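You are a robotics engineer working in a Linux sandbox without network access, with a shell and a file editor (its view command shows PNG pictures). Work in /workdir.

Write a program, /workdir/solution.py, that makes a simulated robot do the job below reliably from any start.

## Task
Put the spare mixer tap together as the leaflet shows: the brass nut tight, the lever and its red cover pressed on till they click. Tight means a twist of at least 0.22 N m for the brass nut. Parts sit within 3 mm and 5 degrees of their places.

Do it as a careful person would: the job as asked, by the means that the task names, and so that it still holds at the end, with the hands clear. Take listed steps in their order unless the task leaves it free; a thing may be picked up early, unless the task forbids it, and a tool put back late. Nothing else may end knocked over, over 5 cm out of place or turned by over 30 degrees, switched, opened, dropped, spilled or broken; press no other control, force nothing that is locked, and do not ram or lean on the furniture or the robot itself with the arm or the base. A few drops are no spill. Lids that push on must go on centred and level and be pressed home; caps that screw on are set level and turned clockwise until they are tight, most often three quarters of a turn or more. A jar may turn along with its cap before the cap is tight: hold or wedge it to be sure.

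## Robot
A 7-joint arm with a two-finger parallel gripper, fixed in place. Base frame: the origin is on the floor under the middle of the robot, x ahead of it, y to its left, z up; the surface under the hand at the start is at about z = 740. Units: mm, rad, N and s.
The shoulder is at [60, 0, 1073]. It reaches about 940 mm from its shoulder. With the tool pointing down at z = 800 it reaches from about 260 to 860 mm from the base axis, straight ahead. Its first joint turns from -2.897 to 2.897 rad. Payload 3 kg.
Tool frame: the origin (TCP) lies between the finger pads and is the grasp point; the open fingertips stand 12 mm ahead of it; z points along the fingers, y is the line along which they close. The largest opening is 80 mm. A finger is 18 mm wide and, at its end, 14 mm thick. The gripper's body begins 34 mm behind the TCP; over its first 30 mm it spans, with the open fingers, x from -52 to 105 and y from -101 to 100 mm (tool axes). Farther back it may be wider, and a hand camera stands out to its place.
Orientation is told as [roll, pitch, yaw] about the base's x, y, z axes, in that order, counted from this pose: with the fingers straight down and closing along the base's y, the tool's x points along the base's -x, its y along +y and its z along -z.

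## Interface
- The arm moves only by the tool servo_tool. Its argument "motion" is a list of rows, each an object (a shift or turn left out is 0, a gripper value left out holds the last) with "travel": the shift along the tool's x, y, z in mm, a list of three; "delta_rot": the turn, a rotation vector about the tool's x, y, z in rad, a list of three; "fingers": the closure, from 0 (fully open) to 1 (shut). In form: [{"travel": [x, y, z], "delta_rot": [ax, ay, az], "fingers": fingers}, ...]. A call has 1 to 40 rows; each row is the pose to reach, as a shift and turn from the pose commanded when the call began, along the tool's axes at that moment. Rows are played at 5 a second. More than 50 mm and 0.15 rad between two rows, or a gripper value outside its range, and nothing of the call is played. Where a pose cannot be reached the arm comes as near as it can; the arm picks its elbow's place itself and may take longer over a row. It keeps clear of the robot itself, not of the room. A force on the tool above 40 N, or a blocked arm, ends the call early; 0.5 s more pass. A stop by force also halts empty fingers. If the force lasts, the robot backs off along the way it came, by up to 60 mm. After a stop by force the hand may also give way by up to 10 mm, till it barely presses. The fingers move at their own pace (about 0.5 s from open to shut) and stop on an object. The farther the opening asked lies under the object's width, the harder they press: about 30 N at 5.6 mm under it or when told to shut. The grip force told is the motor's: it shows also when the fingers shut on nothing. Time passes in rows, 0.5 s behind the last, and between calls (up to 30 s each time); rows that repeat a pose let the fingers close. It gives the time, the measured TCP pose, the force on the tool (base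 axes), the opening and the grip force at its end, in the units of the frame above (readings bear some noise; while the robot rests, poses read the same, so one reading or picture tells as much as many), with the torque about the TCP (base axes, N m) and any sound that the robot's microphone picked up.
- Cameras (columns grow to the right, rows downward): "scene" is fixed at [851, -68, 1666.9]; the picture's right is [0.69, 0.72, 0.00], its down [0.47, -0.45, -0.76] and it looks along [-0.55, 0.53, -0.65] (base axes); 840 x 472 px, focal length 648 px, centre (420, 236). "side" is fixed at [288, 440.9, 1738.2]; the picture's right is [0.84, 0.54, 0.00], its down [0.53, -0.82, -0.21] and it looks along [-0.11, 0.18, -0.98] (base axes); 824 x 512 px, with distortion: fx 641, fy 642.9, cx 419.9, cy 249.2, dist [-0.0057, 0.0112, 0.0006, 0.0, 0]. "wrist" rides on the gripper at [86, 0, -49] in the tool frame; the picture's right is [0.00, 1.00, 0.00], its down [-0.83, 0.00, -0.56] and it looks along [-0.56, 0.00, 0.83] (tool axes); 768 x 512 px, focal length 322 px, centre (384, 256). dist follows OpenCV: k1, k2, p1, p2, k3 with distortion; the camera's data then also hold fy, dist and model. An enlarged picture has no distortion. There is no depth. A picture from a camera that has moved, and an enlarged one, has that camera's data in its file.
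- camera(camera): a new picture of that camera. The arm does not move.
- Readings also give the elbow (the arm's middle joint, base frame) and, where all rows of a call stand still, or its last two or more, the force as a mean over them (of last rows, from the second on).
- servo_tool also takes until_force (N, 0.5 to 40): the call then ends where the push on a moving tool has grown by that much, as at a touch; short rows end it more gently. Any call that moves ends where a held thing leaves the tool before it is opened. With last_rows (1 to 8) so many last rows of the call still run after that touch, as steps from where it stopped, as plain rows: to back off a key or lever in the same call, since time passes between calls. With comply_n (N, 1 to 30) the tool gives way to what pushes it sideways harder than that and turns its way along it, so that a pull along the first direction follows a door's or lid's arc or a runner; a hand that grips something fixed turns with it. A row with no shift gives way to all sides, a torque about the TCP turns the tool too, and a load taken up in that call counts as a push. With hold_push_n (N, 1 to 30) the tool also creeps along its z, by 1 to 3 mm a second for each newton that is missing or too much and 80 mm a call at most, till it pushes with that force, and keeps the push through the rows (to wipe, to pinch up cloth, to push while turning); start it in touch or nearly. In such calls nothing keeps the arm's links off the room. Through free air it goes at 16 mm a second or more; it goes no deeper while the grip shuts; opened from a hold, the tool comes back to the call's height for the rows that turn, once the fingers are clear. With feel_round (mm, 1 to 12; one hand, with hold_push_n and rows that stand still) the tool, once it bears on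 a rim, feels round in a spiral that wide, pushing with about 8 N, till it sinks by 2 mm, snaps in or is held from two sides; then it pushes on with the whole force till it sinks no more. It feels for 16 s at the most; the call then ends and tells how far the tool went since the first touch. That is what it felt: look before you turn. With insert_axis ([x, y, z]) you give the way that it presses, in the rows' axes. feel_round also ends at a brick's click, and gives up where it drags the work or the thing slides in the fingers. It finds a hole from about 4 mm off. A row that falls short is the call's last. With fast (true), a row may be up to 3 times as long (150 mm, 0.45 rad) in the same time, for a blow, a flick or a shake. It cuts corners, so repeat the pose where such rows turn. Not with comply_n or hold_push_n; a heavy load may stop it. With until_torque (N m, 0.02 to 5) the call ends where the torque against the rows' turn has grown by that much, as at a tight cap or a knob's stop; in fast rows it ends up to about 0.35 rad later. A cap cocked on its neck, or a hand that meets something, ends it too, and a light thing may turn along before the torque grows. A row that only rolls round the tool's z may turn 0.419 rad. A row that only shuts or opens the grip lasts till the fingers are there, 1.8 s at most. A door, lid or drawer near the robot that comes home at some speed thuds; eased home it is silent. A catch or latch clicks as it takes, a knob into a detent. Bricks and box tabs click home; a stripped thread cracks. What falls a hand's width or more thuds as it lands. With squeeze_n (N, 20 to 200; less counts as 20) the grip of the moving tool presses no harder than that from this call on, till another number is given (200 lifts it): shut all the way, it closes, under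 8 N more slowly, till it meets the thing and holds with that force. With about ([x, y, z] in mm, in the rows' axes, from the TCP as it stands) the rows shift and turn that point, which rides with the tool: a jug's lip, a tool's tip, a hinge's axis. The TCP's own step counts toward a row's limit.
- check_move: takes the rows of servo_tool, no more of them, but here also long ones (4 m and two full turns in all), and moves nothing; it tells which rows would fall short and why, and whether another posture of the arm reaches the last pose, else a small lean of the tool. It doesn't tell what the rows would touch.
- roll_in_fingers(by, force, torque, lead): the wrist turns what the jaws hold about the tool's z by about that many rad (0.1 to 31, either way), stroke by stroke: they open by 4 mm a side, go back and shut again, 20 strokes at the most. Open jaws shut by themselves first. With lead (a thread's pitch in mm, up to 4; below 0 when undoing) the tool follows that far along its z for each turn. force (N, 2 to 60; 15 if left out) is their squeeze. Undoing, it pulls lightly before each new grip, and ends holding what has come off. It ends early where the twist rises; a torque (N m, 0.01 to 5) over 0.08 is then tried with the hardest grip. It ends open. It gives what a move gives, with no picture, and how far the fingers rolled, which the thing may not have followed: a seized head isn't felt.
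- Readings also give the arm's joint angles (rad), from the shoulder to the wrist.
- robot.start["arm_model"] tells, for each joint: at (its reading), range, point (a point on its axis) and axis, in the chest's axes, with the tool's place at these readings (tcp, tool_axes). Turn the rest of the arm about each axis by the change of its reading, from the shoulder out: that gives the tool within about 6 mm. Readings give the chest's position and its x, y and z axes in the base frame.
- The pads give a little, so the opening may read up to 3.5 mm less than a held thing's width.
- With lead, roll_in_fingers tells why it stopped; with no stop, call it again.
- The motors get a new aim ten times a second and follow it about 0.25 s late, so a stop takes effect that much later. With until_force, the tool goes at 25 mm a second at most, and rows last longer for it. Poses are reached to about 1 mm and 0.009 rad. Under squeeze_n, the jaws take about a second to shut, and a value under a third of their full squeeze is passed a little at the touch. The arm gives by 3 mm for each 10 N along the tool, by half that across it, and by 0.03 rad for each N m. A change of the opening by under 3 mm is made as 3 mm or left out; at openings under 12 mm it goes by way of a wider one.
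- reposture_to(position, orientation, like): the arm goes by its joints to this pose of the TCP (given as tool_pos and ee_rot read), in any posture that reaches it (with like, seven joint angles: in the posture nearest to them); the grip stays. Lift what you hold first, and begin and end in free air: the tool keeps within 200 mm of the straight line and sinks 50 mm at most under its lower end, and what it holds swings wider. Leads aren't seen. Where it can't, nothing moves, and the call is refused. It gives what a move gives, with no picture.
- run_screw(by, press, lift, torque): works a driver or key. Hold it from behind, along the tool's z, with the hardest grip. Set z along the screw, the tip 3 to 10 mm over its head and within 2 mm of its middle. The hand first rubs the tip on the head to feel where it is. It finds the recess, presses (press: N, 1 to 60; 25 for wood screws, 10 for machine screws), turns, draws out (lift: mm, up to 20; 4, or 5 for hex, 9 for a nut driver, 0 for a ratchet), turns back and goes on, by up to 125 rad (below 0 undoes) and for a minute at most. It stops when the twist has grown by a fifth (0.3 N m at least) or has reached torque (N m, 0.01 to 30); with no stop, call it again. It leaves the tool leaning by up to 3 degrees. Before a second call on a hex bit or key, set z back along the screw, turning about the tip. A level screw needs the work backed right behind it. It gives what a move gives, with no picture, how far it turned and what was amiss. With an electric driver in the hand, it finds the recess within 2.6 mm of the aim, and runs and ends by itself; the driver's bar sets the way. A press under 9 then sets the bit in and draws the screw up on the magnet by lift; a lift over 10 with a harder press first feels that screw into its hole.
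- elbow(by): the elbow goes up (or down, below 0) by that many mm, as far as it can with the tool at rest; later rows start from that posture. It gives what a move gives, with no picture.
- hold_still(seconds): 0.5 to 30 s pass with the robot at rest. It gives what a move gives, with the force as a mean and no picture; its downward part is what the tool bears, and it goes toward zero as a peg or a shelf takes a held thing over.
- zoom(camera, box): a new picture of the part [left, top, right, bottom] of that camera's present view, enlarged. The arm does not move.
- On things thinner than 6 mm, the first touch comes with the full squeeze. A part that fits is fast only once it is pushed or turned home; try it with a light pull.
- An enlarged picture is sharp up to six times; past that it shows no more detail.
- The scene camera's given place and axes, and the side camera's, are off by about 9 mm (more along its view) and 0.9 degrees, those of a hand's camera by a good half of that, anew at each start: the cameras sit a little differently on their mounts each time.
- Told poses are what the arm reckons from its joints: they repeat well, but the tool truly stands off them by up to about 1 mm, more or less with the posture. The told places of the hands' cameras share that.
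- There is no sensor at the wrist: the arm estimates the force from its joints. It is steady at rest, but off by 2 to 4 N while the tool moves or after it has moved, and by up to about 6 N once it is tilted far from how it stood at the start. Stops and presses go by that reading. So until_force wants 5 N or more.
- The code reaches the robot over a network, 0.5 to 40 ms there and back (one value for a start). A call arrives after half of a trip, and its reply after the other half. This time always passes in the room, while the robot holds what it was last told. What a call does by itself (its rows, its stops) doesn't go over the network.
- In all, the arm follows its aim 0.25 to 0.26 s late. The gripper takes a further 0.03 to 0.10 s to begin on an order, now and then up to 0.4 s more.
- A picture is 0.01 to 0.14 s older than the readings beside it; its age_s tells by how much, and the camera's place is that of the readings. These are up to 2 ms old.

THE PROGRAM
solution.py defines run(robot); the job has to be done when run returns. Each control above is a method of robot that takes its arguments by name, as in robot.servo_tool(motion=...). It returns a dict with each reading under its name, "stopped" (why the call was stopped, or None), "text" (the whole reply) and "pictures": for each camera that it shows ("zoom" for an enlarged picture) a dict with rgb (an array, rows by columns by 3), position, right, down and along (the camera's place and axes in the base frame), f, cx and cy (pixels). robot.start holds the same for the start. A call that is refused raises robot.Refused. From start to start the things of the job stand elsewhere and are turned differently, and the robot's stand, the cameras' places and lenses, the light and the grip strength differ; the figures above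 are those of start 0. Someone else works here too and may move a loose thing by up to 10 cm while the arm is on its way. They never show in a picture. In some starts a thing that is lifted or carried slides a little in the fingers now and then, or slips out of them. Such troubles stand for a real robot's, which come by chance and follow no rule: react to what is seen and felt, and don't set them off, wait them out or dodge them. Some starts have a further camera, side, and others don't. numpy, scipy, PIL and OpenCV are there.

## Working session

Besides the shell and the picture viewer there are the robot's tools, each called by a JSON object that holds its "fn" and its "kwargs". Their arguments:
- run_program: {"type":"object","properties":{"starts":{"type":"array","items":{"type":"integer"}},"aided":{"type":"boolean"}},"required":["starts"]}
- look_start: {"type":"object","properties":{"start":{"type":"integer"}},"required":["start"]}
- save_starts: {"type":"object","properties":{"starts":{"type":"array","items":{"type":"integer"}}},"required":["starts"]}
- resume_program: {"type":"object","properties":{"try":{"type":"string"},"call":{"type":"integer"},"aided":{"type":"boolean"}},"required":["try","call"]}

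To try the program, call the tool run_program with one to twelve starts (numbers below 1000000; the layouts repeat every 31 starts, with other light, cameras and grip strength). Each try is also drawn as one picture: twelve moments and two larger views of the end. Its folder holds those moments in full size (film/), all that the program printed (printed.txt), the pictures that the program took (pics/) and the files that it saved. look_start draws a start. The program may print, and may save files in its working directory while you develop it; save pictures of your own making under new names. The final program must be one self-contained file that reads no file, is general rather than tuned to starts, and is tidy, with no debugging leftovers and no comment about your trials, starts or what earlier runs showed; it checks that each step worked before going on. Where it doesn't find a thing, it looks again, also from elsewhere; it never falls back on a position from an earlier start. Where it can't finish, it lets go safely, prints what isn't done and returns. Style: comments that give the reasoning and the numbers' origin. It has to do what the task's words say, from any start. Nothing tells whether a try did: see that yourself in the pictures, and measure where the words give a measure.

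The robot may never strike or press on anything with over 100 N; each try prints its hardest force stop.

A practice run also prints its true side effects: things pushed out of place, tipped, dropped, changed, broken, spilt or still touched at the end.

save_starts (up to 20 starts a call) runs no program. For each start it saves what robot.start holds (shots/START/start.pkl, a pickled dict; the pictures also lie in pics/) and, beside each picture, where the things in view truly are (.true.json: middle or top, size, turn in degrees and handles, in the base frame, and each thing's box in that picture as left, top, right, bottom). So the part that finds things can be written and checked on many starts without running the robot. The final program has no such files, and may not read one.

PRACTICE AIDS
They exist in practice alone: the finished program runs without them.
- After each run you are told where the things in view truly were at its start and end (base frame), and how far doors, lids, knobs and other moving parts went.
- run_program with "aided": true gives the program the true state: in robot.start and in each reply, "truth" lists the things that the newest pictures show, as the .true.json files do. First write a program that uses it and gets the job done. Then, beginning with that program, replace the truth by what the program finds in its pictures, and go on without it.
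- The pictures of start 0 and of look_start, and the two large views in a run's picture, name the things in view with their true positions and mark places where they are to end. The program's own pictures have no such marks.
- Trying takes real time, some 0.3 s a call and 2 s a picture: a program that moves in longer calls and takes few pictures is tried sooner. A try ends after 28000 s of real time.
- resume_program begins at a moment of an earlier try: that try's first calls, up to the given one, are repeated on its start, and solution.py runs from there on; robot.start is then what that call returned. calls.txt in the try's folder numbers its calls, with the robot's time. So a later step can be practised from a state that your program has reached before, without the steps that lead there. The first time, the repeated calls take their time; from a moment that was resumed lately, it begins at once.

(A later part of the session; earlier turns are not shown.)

```bash
cd /workdir && cat src/g_plan.py
```

```text
# ---------------------------------------------------------------------------------------------- planning

HOVER = 60.0        # the hand takes its last look from this far back along its axis
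# The gripper's body within the span that the task gives: a slim housing and the cameras across it. The wrist
# behind it was measured with the scene camera.
HOUSING = (Block((-33, -101, -160), (33, 101, -34), 'white'), Block((-52, -21, -105), (105, 21, -34), 'black'))
WRIST = Turned([(0, -260), (66, -260), (66, -150), (47, -150), (47, -100), (0, -100)], 'white')
HAND = np.vstack([solid.skin(10)[0] for solid in HOUSING] + [WRIST.skin(14)[0]])
# The forearm's end round the wrist joint, with x along the arm. It is 116 thick and bulges out to the left.
FOREARM = np.vstack([rod((x, -65, z), (x, 135, z), 58, 'white').skin(16)[0] for x, z in ((0, 0), (-70, 20))])

# `tool` is the tool's pose in the part's frame; `opening` is how far the fingers stand open before they shut.
Grasp = namedtuple('Grasp', 'tool width opening')


@functools.lru_cache(None)
def finger_points(opening):
    return np.vstack([block.skin(4)[0] for block in finger_blocks(opening)])


def hand_points(tool):
    """Points on hand and forearm. The wrist joint's axis stands square to both, so it tilts as the tool leans aside."""
    wrist, out, _, dip = wrist_of(tool)
    left, across = np.cross(Z, out), np.cross(np.cos(dip) * out - np.sin(dip) * Z, tool.axis)
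    tilt = turn_onto(left, across * np.sign(across @ left) + 0.05 * left)
    return np.vstack([tool(HAND), Pose(tilt @ turn(Z * heading(out)), wrist)(FOREARM)])


def hand_clears(relief, tool, grasp, margin):
    """Whether the hand can come to the tool pose along its axis and shut there, with a margin to the sides."""
    least = 0.2 + 2 * min(angle_between(tool.axis, -Z), 0.4)        # a leaning hand comes down less exactly
    if relief.gap(tool(finger_points(grasp.width)), 2) < least:
        return False
    for back in (0, 12, 30, HOVER):
        pose = tool.shifted(-back * tool.axis)
        if relief.gap(pose(finger_points(grasp.opening)), 1 + margin // 3) < least:
            return False
        if relief.gap(hand_points(pose), margin) < 3:
            return False
    return True


def in_reach(tool):
    return reachable(tool) and reachable(tool.shifted(-HOVER * tool.axis))


def fits_hand(shape, grasp):
    """Whether the part itself leaves room for fingers and body."""
    fingers = finger_points(grasp.width + 6)
    if any(shape.holds(grasp.tool(fingers + shift)).any() for shift in (Z * 0.5, Z * -8, X * 1.5, X * -1.5)):
        return False
    return min(block.distance(grasp.tool.inv()(shape.points)).min() for block in HOUSING) > 3


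def usable(part, ranked, relief, least):
    """Of (cost, grasp) pairs, those that the arm can do, the cheapest first.

    Little room adds to the cost, and so does a likeness to a grasp that has failed.
    """
    queue = [(cost, k, False) for k, (cost, _) in enumerate(ranked)]
    heapq.heapify(queue)
    while queue:
        cost, k, checked = heapq.heappop(queue)
        grasp = ranked[k][1]
        tool = part.pose @ grasp.tool
        if checked:
            yield grasp
        elif hand_clears(relief, tool, grasp, least) and in_reach(tool) and fits_hand(part.shape, grasp):
            cost += sum(more for margin, more in ((8, 1.0), (18, 0.3)) if not hand_clears(relief, tool, grasp, margin))
            cost += 1.5 * sum(np.linalg.norm(f.t - tool.t) < 25 and np.linalg.norm(turn_of(f.R @ tool.R.T)) < 0.5
                              for f in part.failed)
            heapq.heappush(queue, (cost, k, True))


def openings(hold):
    """(cost, opening): 8 mm of play for each finger, or 4 where room is short."""
    return (0, hold.width + 16), (0.35, hold.width + 8)


def at_tap(part, grasp, tap, height):
    """The tool pose that has the part upright over the tap, with its bottom at a height."""
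    if part.round:
        R = fingers_down(bearing(tap.t)) @ grasp.tool.R.T
        return Pose(turn_onto(R[:, 2], Z) @ R, tap.t + Z * height) @ grasp.tool
    return tap.shifted(Z * height) @ grasp.tool


def mounting_grasps(part, relief, tap):
    """Grasps from straight above the part, with which it can go on the tap."""
    if part.pose.tilt > 0.55:
        return
    hold, ranked = part.recipe.holds[0], []
    for yaw, (rank, height), (extra, opening) in itertools.product(
            np.arange(-24, 24) * np.pi / 24, enumerate(part.recipe.heights), openings(hold)):
        R = fingers_down(yaw)
        grasp = Grasp(Pose(R, Z * height + hold.offset * R[:, 1]), hold.width, opening)
        cost = extra + 0.4 * rank + 0.06 * abs(swing_of(part.pose @ grasp.tool))
        if not part.round:
            # The fingers close across the pipe or handle, and that had best point away from the camera.
            cost += 2.5 * abs(np.sin(yaw)) + 0.25 * (np.cos(yaw) > 0)
            if abs(np.sin(yaw)) > 0.8 or not reachable(at_tap(part, grasp, tap, part.recipe.over)):
                continue
        ranked.append((cost, grasp))
    yield from usable(part, ranked, relief, 8)


def any_grasps(part):
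    """(cost, grasp) for all grasps across one of the part's holds, with the tool leaning by up to 0.92 rad."""
    ranked = []
    for rank, hold in enumerate(part.recipe.holds):
        frame = turn_onto(Z, hold.axis)
        for yaw, pitch in itertools.product(np.arange(-24, 24) * np.pi / 24, repeat=2):
            R = frame @ fingers_down(yaw) @ turn(Y * pitch)
            lean = np.arccos(np.clip(-part.pose.R[2] @ R[:, 2], -1, 1))
            if lean > 0.92 or (hold.flat and abs(R[1, 1]) < 0.9):
                continue
            if not any(reachable(part.pose @ Pose(R, hold.middle + end * hold.axis))
                       for end in (-hold.half, hold.half + 8)):
                continue
            # A pad spans 9 to each side and from -7 to 12 along the finger. A slanting axis runs out at its corner.
            # One across the fingers lies deeper, unless the thing is so thin that they would meet the bench.
            way = hold.axis @ R
            through = np.array([np.clip(12 * way[0] * np.sign(way[2]), -5, 5) * (abs(way[2]) > 0.3),
                                -hold.offset, 9 - (4 if hold.width > 19 else 1.5) * way[0] ** 2])
            line = np.arange(-20, 20.1, 0.5)
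            on_pad = line[(abs(through + np.outer(line, way) - (0, through[1], 2.5)) < (8.5, 1, 9)).all(1)]
            for along in np.arange(-hold.half - 4, hold.half + 4, 1 + hold.half // 15):
                touch = 0.5 * (abs(along + on_pad) < hold.half).sum()
                if touch >= min(7, 0.9 * hold.half):
                    place = hold.middle + along * hold.axis - R @ through
                    cost = lean + 0.2 * rank + 0.05 * max(0, 14 - touch) + 0.004 * abs(along - 4)
                    ranked += [(cost + extra, Grasp(Pose(R, place), hold.width, opening))
                               for extra, opening in openings(hold)]
    return ranked


def free_spots(relief, near, tap):
    """Bare places on the bench within easy reach, the roomiest and nearest first."""
    spots = np.array([SHOULDER * [1, 1, 0] + level(bearing(tap.t) + angle) * radius + Z * TABLE
                      for angle in np.arange(-0.8, 0.6, 0.05) for radius in range(340, 660, 20)])
    spots = spots[(relief.room(spots) > 55) & (tap.inv()(spots)[:, 1] > Chart.CORNER[1])]
    cost = 0.15 * np.linalg.norm(spots - near, axis=1) - np.minimum(relief.room(spots), 130)
    chosen = []
    for spot in spots[np.argsort(cost)]:
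        if all(np.linalg.norm(spot - c) > 55 for c in chosen):
            chosen.append(spot)
    return chosen[:14]


def set_upon(part, grasp, R, spot):
    """The pose with these axes that has the part's middle over a spot, as low as part, fingers and hand allow."""
    lowest = min((points @ R[2]).min() - gap for points, gap in (
        (part.shape.points, 0), (grasp.tool(finger_points(grasp.opening)), 1.1), (grasp.tool(HAND), 7)))
    return Pose(R, spot - R @ part.shape.middle * [1, 1, 0] - Z * lowest)


def places(part, grasp, R, spots, turns, relief):
    """Poses in which the held part can be set down: R is turned by a spot's bearing and by one of `turns`."""
    for spot, yaw in itertools.product(spots, turns):
        pose = set_upon(part, grasp, turn(Z * (bearing(spot) + yaw)) @ R, spot)
        tool = pose @ grasp.tool
        if relief.room(pose(part.shape.points)).min() > 28 and hand_clears(relief, tool, grasp, 18) and in_reach(tool):
            yield pose


def plan_move(part, relief, later, tap, detour=True):
    """A move that gets a part nearer to being fit for mounting, as (grasp, pose to set it down in), or None.

    `later` is the relief as it will be when the part is needed. So near the bench the hand can tilt a part by
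    some 1.4 rad, so one that lies upside down is first laid on its side. A part that can't be turned over where
    it lies takes a detour: it is carried into the open and laid so that the hand can lean in the arm's plane.
    """
    ranked, spots = any_grasps(part), free_spots(later, part.pose.t, tap)
    top, tipped = part.top(part.pose), part.tipped(part.pose)
    trial = copy.copy(part)

    def options(axes, fall, most):
        """Usable grasps, each with the part's axes(grasp) when it is let go at most `fall` over the bench."""
        def gentle(grasp):
            return set_upon(part, grasp, axes(grasp), np.zeros(3))(part.shape.points)[:, 2].min() < fall

        steep = [(cost + 0.02 * np.ptp(part.shape.points[::9] @ axes(g)[2]), g)
                 for cost, g in ranked if axes(g)[2] @ g.tool.axis < -0.45]
        return [(g, axes(g)) for g in itertools.islice(filter(gentle, usable(part, steep, relief, 3)), most)]

    def ways(axes, fall):
        return ((grasp, pose) for grasp, R in options(axes, fall, 16)
                for pose in places(part, grasp, R, spots, TURNS - bearing(part.pose.t), later))

    # Let go at a tilt of over 1.8, a low part falls back. So the turn counts for more than a small drop.
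    for fall, angle in itertools.product((12, 22, 32), (1.6, 1.48)) if tipped > 2.1 else []:
        for way in ways(lambda g: turn(unit(np.cross(Z, part.pose.R @ g.tool.axis)) * angle) @ part.pose.R, fall):
            return way
    # Set down short of upright, but well short of toppling, a part falls the rest of the way by itself.
    for short in np.arange(0, min(tipped, 0.7 * part.topples) + 0.001, 0.15) if tipped <= 2.1 else []:
        R = turn(unit(np.cross(top, Z)) * (tipped - short)) @ part.pose.R
        for grasp, pose in ways(lambda g: R, 3.5 + 6 * short):
            trial.pose = part.settled(pose)
            if next(mounting_grasps(trial, later, tap), None):
                return grasp, pose
    if not detour or tipped < 0.5:
        return None
    lying = options(lambda g: part.pose.R, 3.5, 30)
    outward = np.array([0, 0.2, -0.2]) - heading(top if tipped <= 2.1 else part.pose.R[:, 1])
    for spot in [s for s in spots if np.linalg.norm(s[:2]) < 590][:6]:
        laid = ((g, pose) for g, R in lying for pose in places(part, g, R, [spot], outward, later))
        for grasp, trial.pose in itertools.islice(laid, 1):
            if plan_move(trial, later, later, tap, detour=False):
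                return grasp, trial.pose
    return None


def plan_step(bench, step):
    """What to do next toward a step of the leaflet, as (part, grasp, pose to set it down in or None to mount it)."""
    tap = bench.tap
    stack = [(SHAPES[name], tap.shifted(Z * seat)) for name, seat in zip(LEAFLET, SEATS)]
    pipe = cKDTree(tap(SHAPES['spout'].points)[:, :2])
    loose = [p for p in bench.parts if not p.fitted and p.pose is not None]
    loose.sort(key=lambda p: pipe.query(p.pose.t[:2])[0])       # of the two slip rings, the one under the pipe first
    part = next(p for p in loose if p.name == LEAFLET[step])

    def later(thing, without=()):
        """The obstacles once the tap is built up to this thing."""
        return bench.relief([thing, *without], stack[:LEAFLET.index(thing.name, step)])

    def move(thing, without=()):
        return plan_move(thing, bench.relief([thing, *without]), later(thing), tap)

    def shift(thing, waiting):
        """Moves the thing or else, first, what keeps the hand from it."""
        plan = move(thing)
        if plan:
            return (thing, *plan)
        near = [(cKDTree(p.pose(p.shape.points)).query(thing.pose.t)[0], k) for k, p in enumerate(loose)]
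        near = [loose[k] for distance, k in sorted(near) if distance < 160 and loose[k] not in waiting + [thing]]
        if not near or not move(thing, near):
            raise Stuck(f'the hand finds no way to take the {thing.name}')
        return shift(next((p for p in near if move(thing, [p])), near[0]), waiting + [thing])

    others = [p for p in loose if p is not part]
    for other in others:
        # On their way down the rings sweep 30 round the post, and above a height of 60 the fingers sweep 65.
        points = tap.inv()(other.pose(other.shape.points))
        if (np.linalg.norm(points[:, :2], axis=1) < np.where(points[:, 2] > 60, 70, 36)).any():
            return shift(other, [])
    grasp = next(mounting_grasps(part, bench.relief([part]), tap), None)
    if grasp is None:
        return shift(part, [])
    # What the growing tap would keep the hand from goes aside while the spout isn't on yet.
    for other in others if part.name == 'spout' else []:
        gone = [p for p in loose if LEAFLET.index(p.name, step) < LEAFLET.index(other.name, step)]
        plan = not next(mounting_grasps(other, later(other, gone), tap), None) and move(other)
        if plan:
            return (other, *plan)
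    return part, grasp, None
```

```bash
cd /workdir && sed -n 1,280p src/h_job.py
```

```text
# ----------------------------------------------------------------------------------------------- the job

TOUCH = 6.0         # the force reading is off by up to 4 N while the arm moves
# Where the hand camera stands for a survey: bearing from the tap's, distance from the shoulder and, to see the
# bench's near edge, a swing to the side.
SURVEYS = (((0.49, 520), (0.35, 350), (0, 350), (0, 560), (-0.35, 350), (-0.49, 520)),
           ((0.62, 380), (0.25, 600), (0.4, 270, -1.5), (0, 270), (-0.4, 270, 1.5), (-0.25, 600), (-0.66, 380)))
DROPPED = 3         # the first three rings fall the last of their way; the spout drives them home
RINGS = LEAFLET[:DROPPED]
CLICKING = ('lever', 'red cover')
FASTENED = ('brass nut',) + CLICKING
# Spout and lever swivel on the tap: where the fingers can pinch their far ends, and how far askew they may stay.
# These angles move their middles by 1.5 mm, half of what the task allows.
SWIVELS = {'spout': ((-160, 0, 84), 0.02), 'lever': ((-84, 0, 36), 0.04)}


class Job:
    def __init__(self, robot):
        self.robot, self.arm = robot, Arm(robot)
        self.bench = None
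        self.step = 0
        self.part = self.grasp = self.held = None       # what the hand carries; `held` is its pose in the tool frame
        self.unseen = []        # the parts that the last search didn't find
        self.pending = None     # the step's part once it has left the hand, and whether it was mounted or lost

    @property
    def seat(self):
        """Where the present step's part belongs."""
        return self.bench.tap.shifted(Z * SEATS[self.step])

    # Looking

    def overlook(self, towards, radius, swing=0.0):
        """Stands the hand 340 over the bench, which is above everything on it. The camera is 86 before the TCP."""
        outward = level(min(towards, LEFTMOST - 0.15))
        self.travel(hand_pose(SHOULDER * X + outward * (radius + 86) + Z * (TABLE + 340), swing), 80)

    def survey_pictures(self, towards, stands):
        pictures = []
        for angle, *stand in stands[::1 if wrap(bearing(self.arm.tool.t) - towards) > 0 else -1]:
            self.overlook(towards + angle, *stand)
            pictures.append(self.arm.picture((106, 0, 661, 370)))       # the box leaves out the fingers
        return pictures

    def examine(self, part, guess):
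        """Tells from two sides how a part lies that may have fallen."""
        middle, views = guess(part.shape.middle), []
        radius = np.clip(np.linalg.norm((middle - SHOULDER)[:2]) - 170, 270, 600)
        for side in (-130, 130):
            self.overlook(bearing(middle) + side / radius, radius, -np.sign(side) * (radius == 270))
            views.append(self.arm.look_at(guess(part.shape.points), 25))
        self.bench.tell_way_up(part, guess, views)

    def find_tap(self):
        """Finds the tap's body, the hand camera's true place and then the parts."""
        arm, scene = self.arm, self.robot.start['pictures']['scene']
        arm.leave_mast()
        guesses = post_candidates([View(scene, bench_colour([scene]))], (0, 0), 900)[:2]
        for towards in [bearing(g) for g in guesses] + [bearing(arm.tool.t) + angle for angle in (-0.6, 0.6)]:
            pictures = self.survey_pictures(towards, SURVEYS[0])
            arm.bench = bench_colour(pictures)
            views = [View(p, arm.bench, MOUNT) for p in pictures]
            for post in post_candidates(views, SHOULDER + level(towards) * 600, 350)[:2]:
                if self.measure_tap(post):
                    return self.take_stock(pictures)
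        raise Trouble("the tap's body wasn't found")

    def measure_tap(self, post):
        arm = self.arm
        for swings, opening in (((-1.6, 0, 1.6), 56), ((2.6, 0.8, -1.0), 40)):
            views = []
            for swing in swings:
                self.travel(hand_pose(post + Z * 175, swing), 80)
                views.append(arm.look_at(post + np.vstack([ring(12) * 60, ring(12) * 22 + Z * POST_TOP]), 8))
            arm.grip(opening)
            fingers = arm.look((160, 310, 608, 512))
            mount, tap, quality = calibrate(views, fingers, standing(post, plate_yaw(views, post)))
            print('TAP', tap.t, tap.yaw, quality, (MOUNT.inv() @ mount).t)  #DBG
            if quality > 0.55:      # a true match finds 0.7 of the edges or more, a false one about 0.35
                arm.mount, self.bench = mount, Bench(tap)
                return True
        return False

    def search(self):
        """Surveys the bench afresh; if a part doesn't show, from a second set of places too."""
        pictures = []
        for part in self.bench.parts:
            part.lost |= part.pose is None
        for stands in SURVEYS:
            pictures += self.survey_pictures(bearing(self.bench.tap.t), stands)
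            self.take_stock(pictures)
            self.unseen = self.bench.missing()
            if not self.unseen:
                return

    def take_stock(self, pictures):
        for part in self.bench.survey([View(p, self.arm.bench, self.arm.mount) for p in pictures]):
            if part.lost and part.pose is not None and not self.bench.on_tap(part):
                guess, part.pose = part.pose, None
                self.examine(part, guess)

    def look_again(self, part):
        """Measures a part from close by, just before it is taken."""
        view = self.arm.look_at(part.pose(part.shape.points), 15)
        tipped = part.pose.tilt > 0.06 or part.name == 'spout' or self.bench.on_tap(part)
        spread = [3, 3, 1.5, 0.05, 0.04, 0.04] if tipped else [4, 4, 0.4, 0, 0, 0.06 * (not part.round)]
        others = self.bench.things([part])
        pose, edges = fit([view], part.shape, part.pose, spread, turn(Z * part.pose.yaw), 10, others)
        colours = colour_match([view], part.shape, pose, others)
        print('AGAIN', part.name, pose.t, pose.t - part.pose.t, turn_of(pose.R @ part.pose.R.T), round(edges, 2), colours)  #DBG
        # An upright part shows 0.8 of its colour or more. Chrome on its side mirrors mostly bench, and shows half.
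        if not plain_match(edges, colours, 0.35 if part.pose.tilt > 0.5 else 0.7):
            part.pose = None
            raise Trouble(f"the {part.name} isn't where it was")
        moved, part.pose = apart(part.shape, pose, part.pose), pose
        self.bench.rest(part)
        if moved > 7:
            raise Trouble(f'the {part.name} lies {moved:.0f} mm from where it was')

    def look_in_hand(self):
        """Measures how the part sits in the fingers. It can slide along the pads and turn between them."""
        arm, part = self.arm, self.part
        guess = arm.tool @ self.held
        view = arm.look_at(guess(part.shape.points[part.shape.points[:, 0] > -90]), 12)
        sag = 0.06 if part.recipe.holds[0].offset else 0.008
        for spread, reach in (([1.5, 0.3, 1.2, sag, 0.05, 0.02], 6), ([5, 0.6, 5, 2 * sag, 0.2, 0.08], 15)):
            pose, edges = fit([view], part.shape, guess, spread, arm.tool.R, reach)
            print('HELD', part.name, (pose.t - guess.t) @ arm.tool.R, turn_of(pose.R @ guess.R.T) @ arm.tool.R * 57.3, round(edges, 2))  #DBG
            if edges > 0.55:
                self.held = arm.tool.inv() @ pose
                return
        raise Trouble(f"the {part.name} doesn't show in the fingers as it should")

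    def look_on_tap(self, part, from_here):
        """Looks for the step's part on the tap and notes its pose, or None. True if it sits in its seat."""
        arm, tap, seat, others = self.arm, self.bench.tap, self.seat, self.bench.things([part])
        highest = max(part.recipe.entry, SEATS[self.step])
        both = np.vstack([pose(part.shape.points) for pose in (seat, tap.shifted(Z * (highest + 3)))])

        def match(views, guess, spread, reach):
            pose, edges = fit(views, part.shape, guess, spread + [0.06 * (not part.round)], tap.R, reach, others)
            colours = colour_match(views, part.shape, pose, others)
            print('SEAT', part.name, len(views), pose.t - seat.t, turn_of(pose.R @ seat.R.T) * 57.3, round(edges, 2), colours)  #DBG
            sunk = pose.t[2] < seat.t[2] - 2.2        # then the edges are those of the part below
            return (edges if plain_match(edges, colours) and not sunk else 0), pose

        def seated(views, guesses, spread, reach):
            quality, pose = max((match(views, guess, spread, reach) for guess in guesses), key=lambda m: m[0])
            part.pose = pose if quality else None
            turned = 0 if part.round else abs(wrap(pose.yaw - seat.yaw))        # up to 0.15 it can be lined up
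            return quality > 0 and pose.tilt < 0.07 and turned < 0.15 and np.linalg.norm(pose.t - seat.t) < 2.2

        home = [seat], [0.5, 0.5, 1.0, 0.015, 0.015], 4 if part.round else 8
        if from_here and seated([arm.look_at(seat(part.shape.points), 12)], *home):
            return True
        views = []
        for swing in (-0.9, 0.9):
            self.travel(hand_pose(tap.t + Z * (highest + 88), swing), 80)
            views.append(arm.look_at(both, 12))
        if seated(views, *home):
            return True
        on_the_way = [tap.shifted(Z * height) for height in np.arange(highest, SEATS[self.step], -7)]
        if part.name in RINGS:      # a ring may also hang askew on the post's rim
            on_the_way += [Pose(turn(0.7 * way), tap.t + Z * (POST_TOP - 2)) for way in ring(8)]
        return part.pose is None and seated(views, on_the_way, [2.5, 2.5, 3.5, 0.12, 0.12], 10)

    # Moving

    def holding(self):
        """The pads give by up to 3.5 mm."""
        squeezing = self.arm.reply['gripper_force'] > 10
        return squeezing and max(2.0, self.grasp.width - 5) < self.arm.opening < self.grasp.width + 4

    def check_hold(self):
        if self.part is not None and not self.holding():
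            raise Trouble(f'the {self.part.name} slipped in the fingers')

    def safe_height(self, goal):
        """The lowest height at which hand and load pass over everything on the way to a pose."""
        start = self.arm.tool
        if self.bench is None:
            return max(start.t[2], goal.t[2])
        points, lowest = np.vstack([finger_points(opening)[::3] for opening in (20, 80)]), TABLE
        if self.part is not None:
            points = np.vstack([points, self.held(self.part.shape.points[::3])])
        elif np.linalg.norm((goal.t - start.t)[:2]) > 30:
            lowest = TABLE + 130        # over any loose thing, also one that was moved unseen
        relief = self.bench.relief([self.part] if self.part else [])
        flat = [p.at_height(0) for p in (start, goal)]
        return max(lowest, *(14 - relief.gap(np.vstack([p(points), hand_points(p)]), 14)
                             for p in flat[:1] + poses_between(*flat, 20, 0.12)))

    def cross(self, goal, opening):
        """Goes up, across and down to a pose in free air. True if the arm gets there."""
        arm, safe, corners = self.arm, self.safe_height(goal), []
        for end in (arm.tool, goal):
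            # Far out the arm doesn't reach the height of the way's other end. Then the way slants.
            heights = np.arange(max(arm.tool.t[2], goal.t[2]), safe, -10)
            height = next((h for h in heights if reachable(end.at_height(h))), safe)
            corners += [end.at_height(height)] * int(height > end.t[2] + 1)
        arm.go(*corners, goal, stride=42 if self.part is None else 30, opening=opening)
        self.check_hold()
        if arm.stopped:
            raise Trouble('the hand met something on its way')
        there = np.linalg.norm(goal.t - arm.tool.t) < 8 and np.linalg.norm(turn_of(goal.R @ arm.tool.R.T)) < 0.04
        arm.raise_elbow(always=not there)
        return there

    def travel(self, goal, opening=None):
        """A joint may come to its end on the way. Then the arm tries again, at last by way of an easy posture."""
        if self.cross(goal, opening) or self.cross(goal, opening):
            return
        self.cross(hand_pose(SHOULDER * X + level(bearing(goal.t)) * 520 + Z * (TABLE + 200), swing_of(goal)), opening)
        if not self.cross(goal, opening):
            raise Trouble("the arm doesn't get to where it has to")

    def approach(self, goal, stride=5.0, force=TOUCH):
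        """Goes straight to a pose, slowly, till it is there or touches. Gives the way that is left."""
        self.arm.go(goal, stride=stride, spin=0.05, until_force=force)
        self.check_hold()
        return float(np.linalg.norm(goal.t - self.arm.tool.t))

    def take(self, part, grasp):
        arm = self.arm
        part.failed.append(part.pose @ grasp.tool)
        self.travel(part.failed[-1] @ Pose(t=Z * -HOVER), grasp.opening)
        self.look_again(part)
        tool = part.pose @ grasp.tool
        arm.go(tool @ Pose(t=Z * -45), stride=8)
        self.grasp, amiss = grasp, 'met something on their way to'
        if self.approach(tool @ Pose(t=Z * -3)) < 3:
            arm.settle(tool, 0.6, until_force=TOUCH)
            for _ in range(2):
                if arm.stopped or arm.force[2] > 4:     # fingertips that rest on something would scrape as they shut
                    arm.shift(Z * 1.5)
                arm.grip(0, squeeze_n=60)       # under a limit the jaws shut slowly
                if not arm.stopped:
                    break
            amiss = None if self.holding() else "didn't get hold of"
        if amiss:
            self.let_go()
            part.pose = part.pose if self.bench.on_tap(part) else None
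            raise Trouble(f'the fingers {amiss} the {part.name}')
        self.part, self.held, part.failed = part, grasp.tool.inv(), []
        self.held.t[[0, 2]] = arm.tool.inv()(part.pose.t)[[0, 2]]       # the fingers centre it only along their line
        arm.shift(Z * 16, stride=5, until_force=20)
        self.check_hold()
        if arm.stopped:
            self.let_go(part.pose)
            raise Trouble(f"the {part.name} doesn't come free")

    def let_go(self, pose=None):
        """Opens the fingers and draws the hand back along its axis; `pose` is where a held part is left."""
        arm = self.arm
        opening = max(self.grasp.opening, arm.opening + 6 * (self.part is not None))
        arm.grip(opening)
        if arm.stopped:
            arm.shift(Z * 2)
            arm.grip(opening)
        if self.part is not None:
            self.part.pose, self.part = pose, None
        arm.go(arm.tool @ Pose(t=Z * -HOVER), stride=15)

    def set_down(self, pose):
        part = self.part
        self.travel((pose @ self.held.inv()).shifted(Z * 25))
        self.approach((pose @ self.held.inv()).shifted(Z * -3), stride=3)
        pose = self.arm.tool @ self.held
        self.arm.shift(Z * 1.5)         # takes the touch's force off, so that the fingertips don't scrape as they open
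        # Unless it stands, or is the spout laid on its side, it may roll or topple and has to be looked for again.
        lies_still = part.name == 'spout' and abs(pose.tilt - np.pi / 2) < 0.25
        self.let_go(part.settled(pose) if part.tipped(pose) < 0.35 else pose if lies_still else None)

    def put_aside(self):
        """Empties the hand after some trouble. What is still between the fingers is set down on a bare place."""
        arm, part = self.arm, self.part
        if part is None:
            return
```

```bash
cd /workdir && sed -n 281,540p src/h_job.py; cat exp/spy.py exp/dev.py exp/stress.py; cat lg.sh ed.py
```

```text
        if arm.opening > 2:
            relief = self.bench.relief([part])
            self.grasp = Grasp(self.held.inv(), arm.opening, min(80, arm.opening + 16))
            spots = free_spots(relief, arm.tool.t, self.bench.tap)
            place = next(places(part, self.grasp, arm.tool.R @ self.held.R, spots, TURNS - bearing(arm.tool.t), relief),
                         None)
            try:
                if place is not None:
                    return self.set_down(place)
            except Trouble:
                pass
            if arm.opening > 2:
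                arm.go(arm.tool.at_height(TABLE + 10), stride=5, until_force=TOUCH)
        if part.name == LEAFLET[self.step] and np.linalg.norm((arm.tool.t - self.bench.tap.t)[:2]) < 90:
            self.pending = part, False
        self.let_go()

    # Mounting

    def tool_for(self, height):
        """The tool pose that has the held part upright over the post, its bottom at this height."""
        pose = self.bench.tap.shifted(Z * height)
        if self.part.round:
            R = self.arm.tool.R @ self.held.R
            pose = Pose(turn_onto(R[:, 2], Z) @ R, pose.t)
        return pose @ self.held.inv()

    def height_of_part(self):
        return (self.arm.tool @ self.held).t[2] - self.bench.tap.t[2]

    def lower_on(self):
        """Lowers the held part on to the tap till it is home or as far as the hand can follow it."""
        arm, part, recipe = self.arm, self.part, self.part.recipe
        self.travel(at_tap(part, self.grasp, self.bench.tap, recipe.over + 14))
        end, arm.clicked = max(recipe.release, SEATS[self.step] - 3), False
        # The finger inside the seal lands on the post's top about when the seal is on, so only a look will tell.
        entered = recipe.entry + (1.2 if recipe.holds[0].offset else -2.5)
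        for attempt in range(4):
            self.look_in_hand()
            if angle_between(self.held.axis, -Z) > 0.25:
                raise Trouble(f'the {part.name} has turned in the fingers')
            arm.settle(self.tool_for(recipe.over + 5), 1.0)
            if recipe.entry < recipe.over:
                self.approach(self.tool_for(recipe.entry + 4))
            if self.height_of_part() < recipe.entry + 8:
                arm.settle(self.tool_for(recipe.entry + 3))
                self.approach(self.tool_for(max(end, recipe.entry - 7)), stride=1.5)
            if attempt > 1 and self.height_of_part() > entered:
                arm.play([arm.tool] * 2, hold_push_n=8, feel_round=2.5)
                self.check_hold()
            print('ENTRY', part.name, self.height_of_part(), arm.force)  #DBG
            if self.height_of_part() < entered:
                # A part that rubs, or that meets a ring which hangs on the post, needs a firmer push.
                for force in (TOUCH, 15):
                    if self.height_of_part() > max(end, SEATS[self.step]) + (0 if force == TOUCH else 5.5) + 1:
                        self.approach(self.tool_for(end), stride=4 if force == TOUCH else 2, force=force)
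                print('DOWN', part.name, self.height_of_part(), arm.force)  #DBG
                return
            arm.go(self.tool_for(recipe.over + 10), stride=4)
        raise Trouble(f"the {part.name} doesn't go on")

    def push_down(self, ring_pose):
        """Frees a ring that has cocked on the post: the fingers straddle the post and press the ring's high side."""
        post = self.bench.tap.t
        swing = wrap(2 * (heading(ring_pose.axis) + np.pi / 2 - bearing(post))) / 2
        above = hand_pose(post + Z * (POST_TOP + 20), swing)
        self.travel(above.shifted(Z * 15), 46)
        self.arm.settle(above, 0.6)
        self.approach(above.shifted(Z * -50), stride=3, force=10)       # till the hand's face is 4 over the post
        self.arm.go(above.shifted(Z * 40), stride=10)

    def centre_on_nut(self, height):
        """Opens the fingers, turns them back and stands the hand true over the post."""
        arm = self.arm
        arm.grip(self.grasp.opening)
        arm.unwind()
        arm.raise_elbow()
        arm.settle(hand_pose(self.bench.tap.t + Z * (height + self.part.recipe.heights[0]), swing_of(arm.tool)), 0.6)

    def twist_nut(self):
        """One stroke with the hardest grip. Gives the twist that the nut held against it, in N m.

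        Joint friction scatters the readings by 0.07 N m, so many are taken, the first with open fingers for a zero.
        The pads slip in jerks, and the nut keeps the twist of their peaks: hence the upper quartile.
        """
        arm = self.arm
        self.centre_on_nut(SEATS[self.step])
        zero = np.mean(arm.wind(8))
        arm.grip(0, squeeze_n=200)
        torques = arm.wind(20)
        twist = np.percentile(torques, 75) - zero
        arm.grip(self.grasp.opening)
        print('TWIST', twist, zero, torques)  #DBG
        return twist

    def tighten(self):
        """Screws the nut down its three turns of 1.5 pitch, and proves the twist with some room over 0.22 N m."""
        arm, rolled, stiff = self.arm, 0.0, False
        if np.linalg.norm(self.held.t[:2]) > 1.2:
            self.centre_on_nut(self.height_of_part())
        while rolled < 30 and not stiff:
            if rolled:
                self.centre_on_nut(SEATS[self.step] + max(0, 18 - rolled) * 1.5 / (2 * np.pi))
            arm.note(self.robot.roll_in_fingers(by=max(4, 18 - rolled), force=20, torque=0.3, lead=1.5))
            rolled += max(1, arm.reply['fingers rolled'])
            stiff = 'twist' in str(arm.stopped)
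            if stiff and rolled < 10:       # it sits askew on the thread
                arm.note(self.robot.roll_in_fingers(by=-rolled - 3, force=20, lead=-1.5))
                self.centre_on_nut(self.height_of_part())
                self.let_go(arm.tool @ self.held)
                raise Trouble('the brass nut jams on its thread')
        # A weak grip slips at little over 0.3 N m; then the roll's stop at that twist stands as the proof.
        if not any(self.twist_nut() > 0.28 for _ in range(4)) and not stiff:
            self.let_go(self.seat)
            raise Stuck("the brass nut doesn't get tight")

    def line_up(self, part):
        """Pinches a spout or lever that stands askew into line. True if it had to."""
        arm, (end, slack) = self.arm, SWIVELS[part.name]
        askew = part.pose is None or abs(wrap(part.pose.yaw - self.seat.yaw)) > slack
        part.pose = self.seat
        if askew:
            tool = self.seat @ Pose(fingers_down(np.pi), end)
            self.travel(tool.shifted(Z * HOVER), 80)
            if self.approach(tool) < 3:
                arm.grip(0, squeeze_n=20)
            pinched = 14 < arm.opening < 23         # the pipe is 19.6 wide, the handle 17.8
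            arm.grip(50 if pinched else 80)
            arm.shift(Z * HOVER, stride=15)
            print('PINCH', part.name, pinched)  #DBG
            if not pinched:
                raise Trouble(f"the {part.name} doesn't come into line")
        return askew

    def press_top(self, part):
        """Presses on a part with the shut fingertips, a little harder than the 30 N that a push fit may take."""
        arm, tap = self.arm, self.bench.tap
        top = part.shape.points[part.shape.points[:, 0] > -10, 2].max() + SEATS[self.step]
        over = hand_pose(tap.t + Z * (top + 12))
        self.travel(over.shifted(Z * 20), 0)
        arm.settle(over.shifted(Z * 8), 0.6)
        arm.go(over.shifted(Z * -22), stride=1.2, until_force=33)       # the arm gives 1 mm for about 2 N
        arm.go(over.shifted(Z * HOVER), stride=10)

    def mount(self):
        arm, part = self.arm, self.part
        self.lower_on()
        if part.name == 'brass nut':
            self.tighten()
        for force in (15, 21, 28) if part.name in CLICKING else ():
            if not arm.clicked:
                arm.shift(Z * -18, stride=1, until_force=force)
        self.let_go(self.seat)
        self.pending = part, True

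    # The steps

    def next_move(self):
        """The part to take, its grasp, and the pose to set it down in or None to mount it."""
        bench, name = self.bench, LEAFLET[self.step]
        for part in bench.parts:
            if bench.on_tap(part) and not part.fitted:
                relief = bench.relief([part])
                grasp = next(mounting_grasps(part, relief, bench.tap), None)
                plan = (grasp, None) if grasp else plan_move(part, relief, relief, bench.tap)
                if plan is None:
                    raise Stuck(f"the {part.name} hangs on the tap where the fingers can't take it")
                return (part, *plan)
        if bench.missing() == self.unseen and name not in self.unseen:
            try:
                return plan_step(bench, self.step)
            except Stuck:
                pass                # things may have been moved since they were seen
        self.search()
        if name in self.unseen:
            raise Stuck(f"the {name} wasn't found")
        return plan_step(bench, self.step)

    def clicked_home(self, part):
        """Sees to it that lever or cover has clicked. A weak grip can't push that hard, and a pinch may undo it."""
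        if part.name == 'lever':
            self.look_on_tap(part, False)
        if part.name == 'lever' and self.line_up(part) or not self.arm.clicked:
            self.press_top(part)
        if not self.arm.clicked:
            self.look_on_tap(part, False)       # so that it is taken afresh from where it is
        return self.arm.clicked

    def in_place(self, part, mounted):
        """Whether the step's part is in place, now that the hand has let it go on the tap or has lost it there."""
        if mounted and part.name in FASTENED:
            return part.name not in CLICKING or self.clicked_home(part)       # the nut's twist has told
        seated = self.look_on_tap(part, mounted)
        shown = part.pose
        if mounted != (shown is not None):
            # It was only felt going on, or it is only seen there. It counts as on if it lies nowhere else.
            part.pose = None
            self.search()
            if part.pose is not None:
                return False
            self.unseen.remove(part.name)
            part.pose, seated = shown, seated or mounted
        cocked = not seated and self.step < DROPPED and self.bench.on_tap(part) and part.pose.tilt < 0.35
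        if cocked and 72 < part.pose.t[2] - TABLE < POST_TOP:
            self.push_down(part.pose)
            seated = self.look_on_tap(part, True)
            if part.pose is None:
                return True
        if seated and part.name == 'spout':
            self.line_up(part)
        if seated:
            return part.name not in FASTENED
        # A ring that hangs out of the fingers' reach is driven home by the spout.
        return self.step < DROPPED and part.pose is not None and part.pose.t[2] < TABLE + 76

    def do_step(self):
        """Works at the present step till its part is in place."""
        troubles = 0
        for _ in range(30):
            try:
                self.put_aside()
                done = self.pending and self.in_place(*self.pending)
                pending, self.pending = self.pending, None
                if done:
                    pending[0].fitted, pending[0].pose = True, self.seat
                    return
                part, grasp, place = self.next_move()
                print('=====', self.step, part.name, 'mount' if place is None else place.t, grasp.tool.t, grasp.opening)  #DBG
                self.take(part, grasp)
                if place is None:
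                    self.mount()
                else:
                    self.set_down(place)
            except Trouble as trouble:
                print('TROUBLE', trouble)  #DBG
                troubles += 1
                if troubles == 12:
                    raise
        raise Stuck(f"the {LEAFLET[self.step]} doesn't come to sit in its place")

    def stand_clear(self):
        """Leaves the hand empty, open and well over the bench."""
        try:
            self.put_aside()
            self.arm.shift(Z * max(0.0, TABLE + 340 - self.arm.tool.t[2]), stride=20)
        except (Trouble, self.robot.Refused) as trouble:
            print(f"The hand isn't clear: {trouble}.")


def run(robot):
    job = Job(robot)
    try:
        job.find_tap()
        for job.step in range(len(LEAFLET)):
            job.do_step()
        print('The tap is put together.')
    except (Trouble, Stuck, robot.Refused) as trouble:
        print(f'Stopped: {trouble}. Not done: {", ".join(LEAFLET[job.step:])}.')
    job.stand_clear()


import pickle, time, glob, copy
np.set_printoptions(suppress=True, precision=2, linewidth=200)
def _pack(r):
    r = dict(r); r['pictures'] = {k: dict(p, rgb=cv2.imencode('.png', p['rgb'], [cv2.IMWRITE_PNG_COMPRESSION, 1])[1]) for k, p in r.get('pictures', {}).items()}; return r
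def _unpack(r):
    r = dict(r); r['pictures'] = {k: dict(p, rgb=cv2.imdecode(p['rgb'], 1)) for k, p in r['pictures'].items()}; return r
class ReplayOver(BaseException): pass
class Spy:
    """Logs calls; can replay the first `upto` calls of an earlier log."""
    def __init__(s, robot, replay=None, upto=0):
        s.r = robot; s.n = 0; s.quiet = False; s.upto = upto; s.Refused = robot.Refused if robot else KeyError
        s.old = pickle.load(open(glob.glob(f'/workdir/runs/{replay}*/log.pkl')[0], 'rb')) if replay else None
        s.start = _unpack(s.old[0][2]) if replay else robot.start
        s.log = [('start', {}, _pack(s.start))]; s.last = s.start
    def __getattr__(s, name):
        def call(**k):
            s.n += 1
            if s.n <= s.upto and s.n < len(s.old):
                if s.old[s.n][0] != name: print('REPLAY MISMATCH', s.n, name, s.old[s.n][0]); raise ReplayOver()
                s.log.append(s.old[s.n]); r = _unpack(s.old[s.n][2])
            else:
                if s.r is None: raise ReplayOver()
                try: r = getattr(s.r, name)(**k)
                except s.Refused as e:
                    s.n -= 1; print('REFUSED', name, e); raise
                s.log.append((name, k, _pack(r)))
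            s.last = r
            if s.quiet: return r
            if name in ('camera', 'zoom'): print(f'  [{s.n}] pic')
            elif name != 'check_move':
                known = ('clock','tool_pos','ee_rot','wrist_','gripper_','joint','elbow','chest')
                extra = ' | '.join(l for l in r['text'].split('\n') if not l.startswith(known + ('stops so far', 'mean force'))).replace("the force on the tool changed by as much as was asked; the commanded pose now lies on the row's line, as far along as the tool got", 'FORCE')
                o = ','.join(f'{a}={b}' for a, b in k.items() if a != 'motion')
                print(f"  [{s.n}] t{r['clock']} {len(k['motion']) if 'motion' in k else name} {o} {r['tool_pos']} {r['ee_rot']} F{r['wrist_force']} T{r['wrist_torque']} w{r['gripper_width']}/{r['gripper_force']} {extra}".replace(', ', ' '))
            else: print(f'  [{s.n}]', name, r['text'])
            return r
        return call
    def save(s): pickle.dump(s.log, open('log.pkl', 'wb'))
TN = {'screw cover': 'red cover', 'swivel spout': 'spout', 'spare tap lever': 'lever', 'tap cartridge': 'cartridge'}

_run = run
REPLAY = (None, 0)
def run(robot):
    spy = Spy(robot, *REPLAY); t0 = time.time()
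    try: _run(spy)
    except Exception:
        import traceback; print(traceback.format_exc())
    finally:
        spy.save(); print('real', time.time() - t0); print('=' * 2500)

_run = run
def run(robot):
    spy = Spy(robot); t0 = time.time()
    rng = np.random.default_rng(int(abs(hash(tuple(robot.start['joint angles']))) % 10**6))
    dropped = set(); play = Arm.play; init = Job.__init__; J = []
    def init2(s, r): init(s, r); J.append(s)
    def play2(arm, poses, opening=None, **o):
        job = J[0]
        if job.part is not None and len(poses) > 12 and not o and id(job.part) not in dropped and rng.random() < 0.4:
            dropped.add(id(job.part)); k = int(rng.integers(1, len(poses)))
            print('TROUBLE forced drop', job.part.name, k, len(poses), job.bench.tap.inv()(poses[k].t))
            steps = [arm.tool.inv() @ p for p in (poses + poses[-1:] * 3)[:k + 3]]
            if len(steps) <= 40 and all(np.linalg.norm(turn_of(s.R)) < 2.9 for s in steps):
                rows = [dict(travel=s.t.tolist(), delta_rot=turn_of(s.R).tolist(), **({'fingers': max(0., 1 - (arm.opening + 7) / 80)} if j >= k - 1 else {})) for j, s in enumerate(steps)]
                arm.note(arm.robot.servo_tool(motion=rows)); play(arm, [arm.tool] * 3, 0); return False
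        return play(arm, poses, opening, **o)
    Job.__init__ = init2; Arm.play = play2
    try: _run(spy)
    except Exception:
        import traceback; print(traceback.format_exc())
    finally:
        spy.save(); print('real', time.time() - t0); print('=' * 2500)
# usage: lg.sh RUN  -> compact log
for d in runs/$1*; do echo "#### $d"; grep -E '^===== |WAYS|PUSH|PINCH|AGAIN|HELD|SEAT|TROUBLE|TAP|TWIST|roll_in|Stopped|put together|Error|REFUSED|leant|blocked|left the tool|heard|feel_round|reposture|limit at' $d/printed.txt | python -c "
import sys,re
for l in sys.stdin:
    l=l.rstrip()
    if l.startswith(('AGAIN','SEAT','HELD')):
        t=l.split(']')[-1].split(); e=float(t[0]); v=[abs(float(x)) for x in re.findall(r'\[([^\]]*)\]',l)[1 if l[0]=='A' else 0].split()]
        if e<.45 and re.search(r' 2 \[',l) or e>(.44 if 'spout' in l else .66) and max(v)<(3 if l[0]=='A' else 1.3) and not re.search(r' 2 \[',l): continue
    if l.startswith('=====') and 'mount' in l: print('=',l.split()[1],end=' '); continue
    if l.startswith('  ['): l=l.split(']')[0]+'] '+re.split(r' w[0-9.]+/[0-9.]+ ',l)[-1].replace('the twist at the wrist rose to the torque asked for','TW').replace('stopped in row','s')
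    if l.startswith('TAP'): l='TAP q='+l.split(']')[1].split()[1][:4]
    if l.startswith('TWIST'): print('tw%.2f(z%.2f)'%(float(l.split()[1]),float(l.split()[2])),end=' '); continue
    print(l[:170])
"; done
def sub(f,a,b):
    f='/workdir/src/'+[n for n in __import__('os').listdir('/workdir/src') if n.startswith(f)][0]
    s=open(f).read(); assert s.count(a)==1,(f,a,s.count(a))
    open(f,'w').write(s.replace(a,b))
def between(f,a,b,new):
    f='/workdir/src/'+[n for n in __import__('os').listdir('/workdir/src') if n.startswith(f)][0]
    s=open(f).read(); assert s.count(a)==1,(f,a,s.count(a)); i=s.index(a); j=s.index(b,i) if b else len(s)
    open(f,'w').write(s[:i]+new+s[j:])
```

```bash
cd /workdir && ls runs | tail -12 && grep -nE '^\s+\[(14[3-9]|15[0-2])\]' runs/033*168*/printed.txt | cut -c1-330; awk 'length>120{print FILENAME": "FNR": "length}' src/*.py; cp -r src bak/src_i
```

```text
031_start18
031_start19
031_start20
032_start3
033_start161
033_start162
033_start164
033_start165
033_start168
033_start169
033_start17
033_start48
306:  [143] t313.7 2 until_force=6.0 [432.2 708.3 772.2] [-0.006 0.129 3.014] F[-1.0 0.6 0.3] T[0.04 -0.28 -0.12] w70.8/0.0 
308:  [144] t315.0 3 squeeze_n=60 [432.1 708.3 772.0] [-0.006 0.129 3.014] F[-0.9 0.5 0.6] T[0.05 -0.27 -0.12] w55.0/35.7 
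309:  [145] t316.9 7 until_force=20 [432.2 708.0 788.8] [-0.006 0.129 3.014] F[1.3 0.9 0.2] T[-0.04 0.03 -0.31] w55.0/36.2 
311:  [146] t320.6 16  [254.1 417.1 779.6] [0.003 0.133 3.059] F[-0.4 0.4 -0.4] T[0.07 -0.18 -0.09] w55.0/36.1 
313:  [147] t323.4 13 until_force=6.0 [254.7 416.3 753.8] [0.003 0.131 3.059] F[-1.4 0.4 -0.9] T[0.05 0.01 -0.26] w55.0/35.8 stopped in row 12: the force on the tool passed its limit at 40 N (the readings are from after the stop); the commanded pose is now the measured one
315:  [148] t324.3 2  [254.6 416.4 754.9] [0.003 0.133 3.059] F[-1.0 0.7 -1.3] T[0.06 -0.09 -0.29] w55.0/36.1 
317:  [149] t325.6 3  [254.6 416.4 754.9] [0.003 0.133 3.059] F[-0.9 0.4 -1.4] T[0.09 -0.09 -0.28] w72.0/0.0 
318:  [150] t327.8 8  [246.8 417.2 815.1] [0.003 0.133 3.059] F[0.8 1.2 -1.0] T[-0.01 -0.08 -0.22] w72.0/0.1 
321:  [151] t334.1 23  [782.0 355.8 817.3] [0.0 0.133 3.039] F[0.4 -0.1 0.3] T[0.05 0.25 -0.06] w59.0/0.1 
323:  [152] pic
src/b_shapes.py: 211: 124
src/b_shapes.py: 226: 125
src/c_vision.py: 193: 123
src/c_vision.py: 291: 121
src/f_find.py: 127: 167
src/f_find.py: 284: 176
src/f_find.py: 299: 188
src/h_job.py: 112: 128
src/h_job.py: 130: 141
src/h_job.py: 145: 132
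src/h_job.py: 508: 126
```

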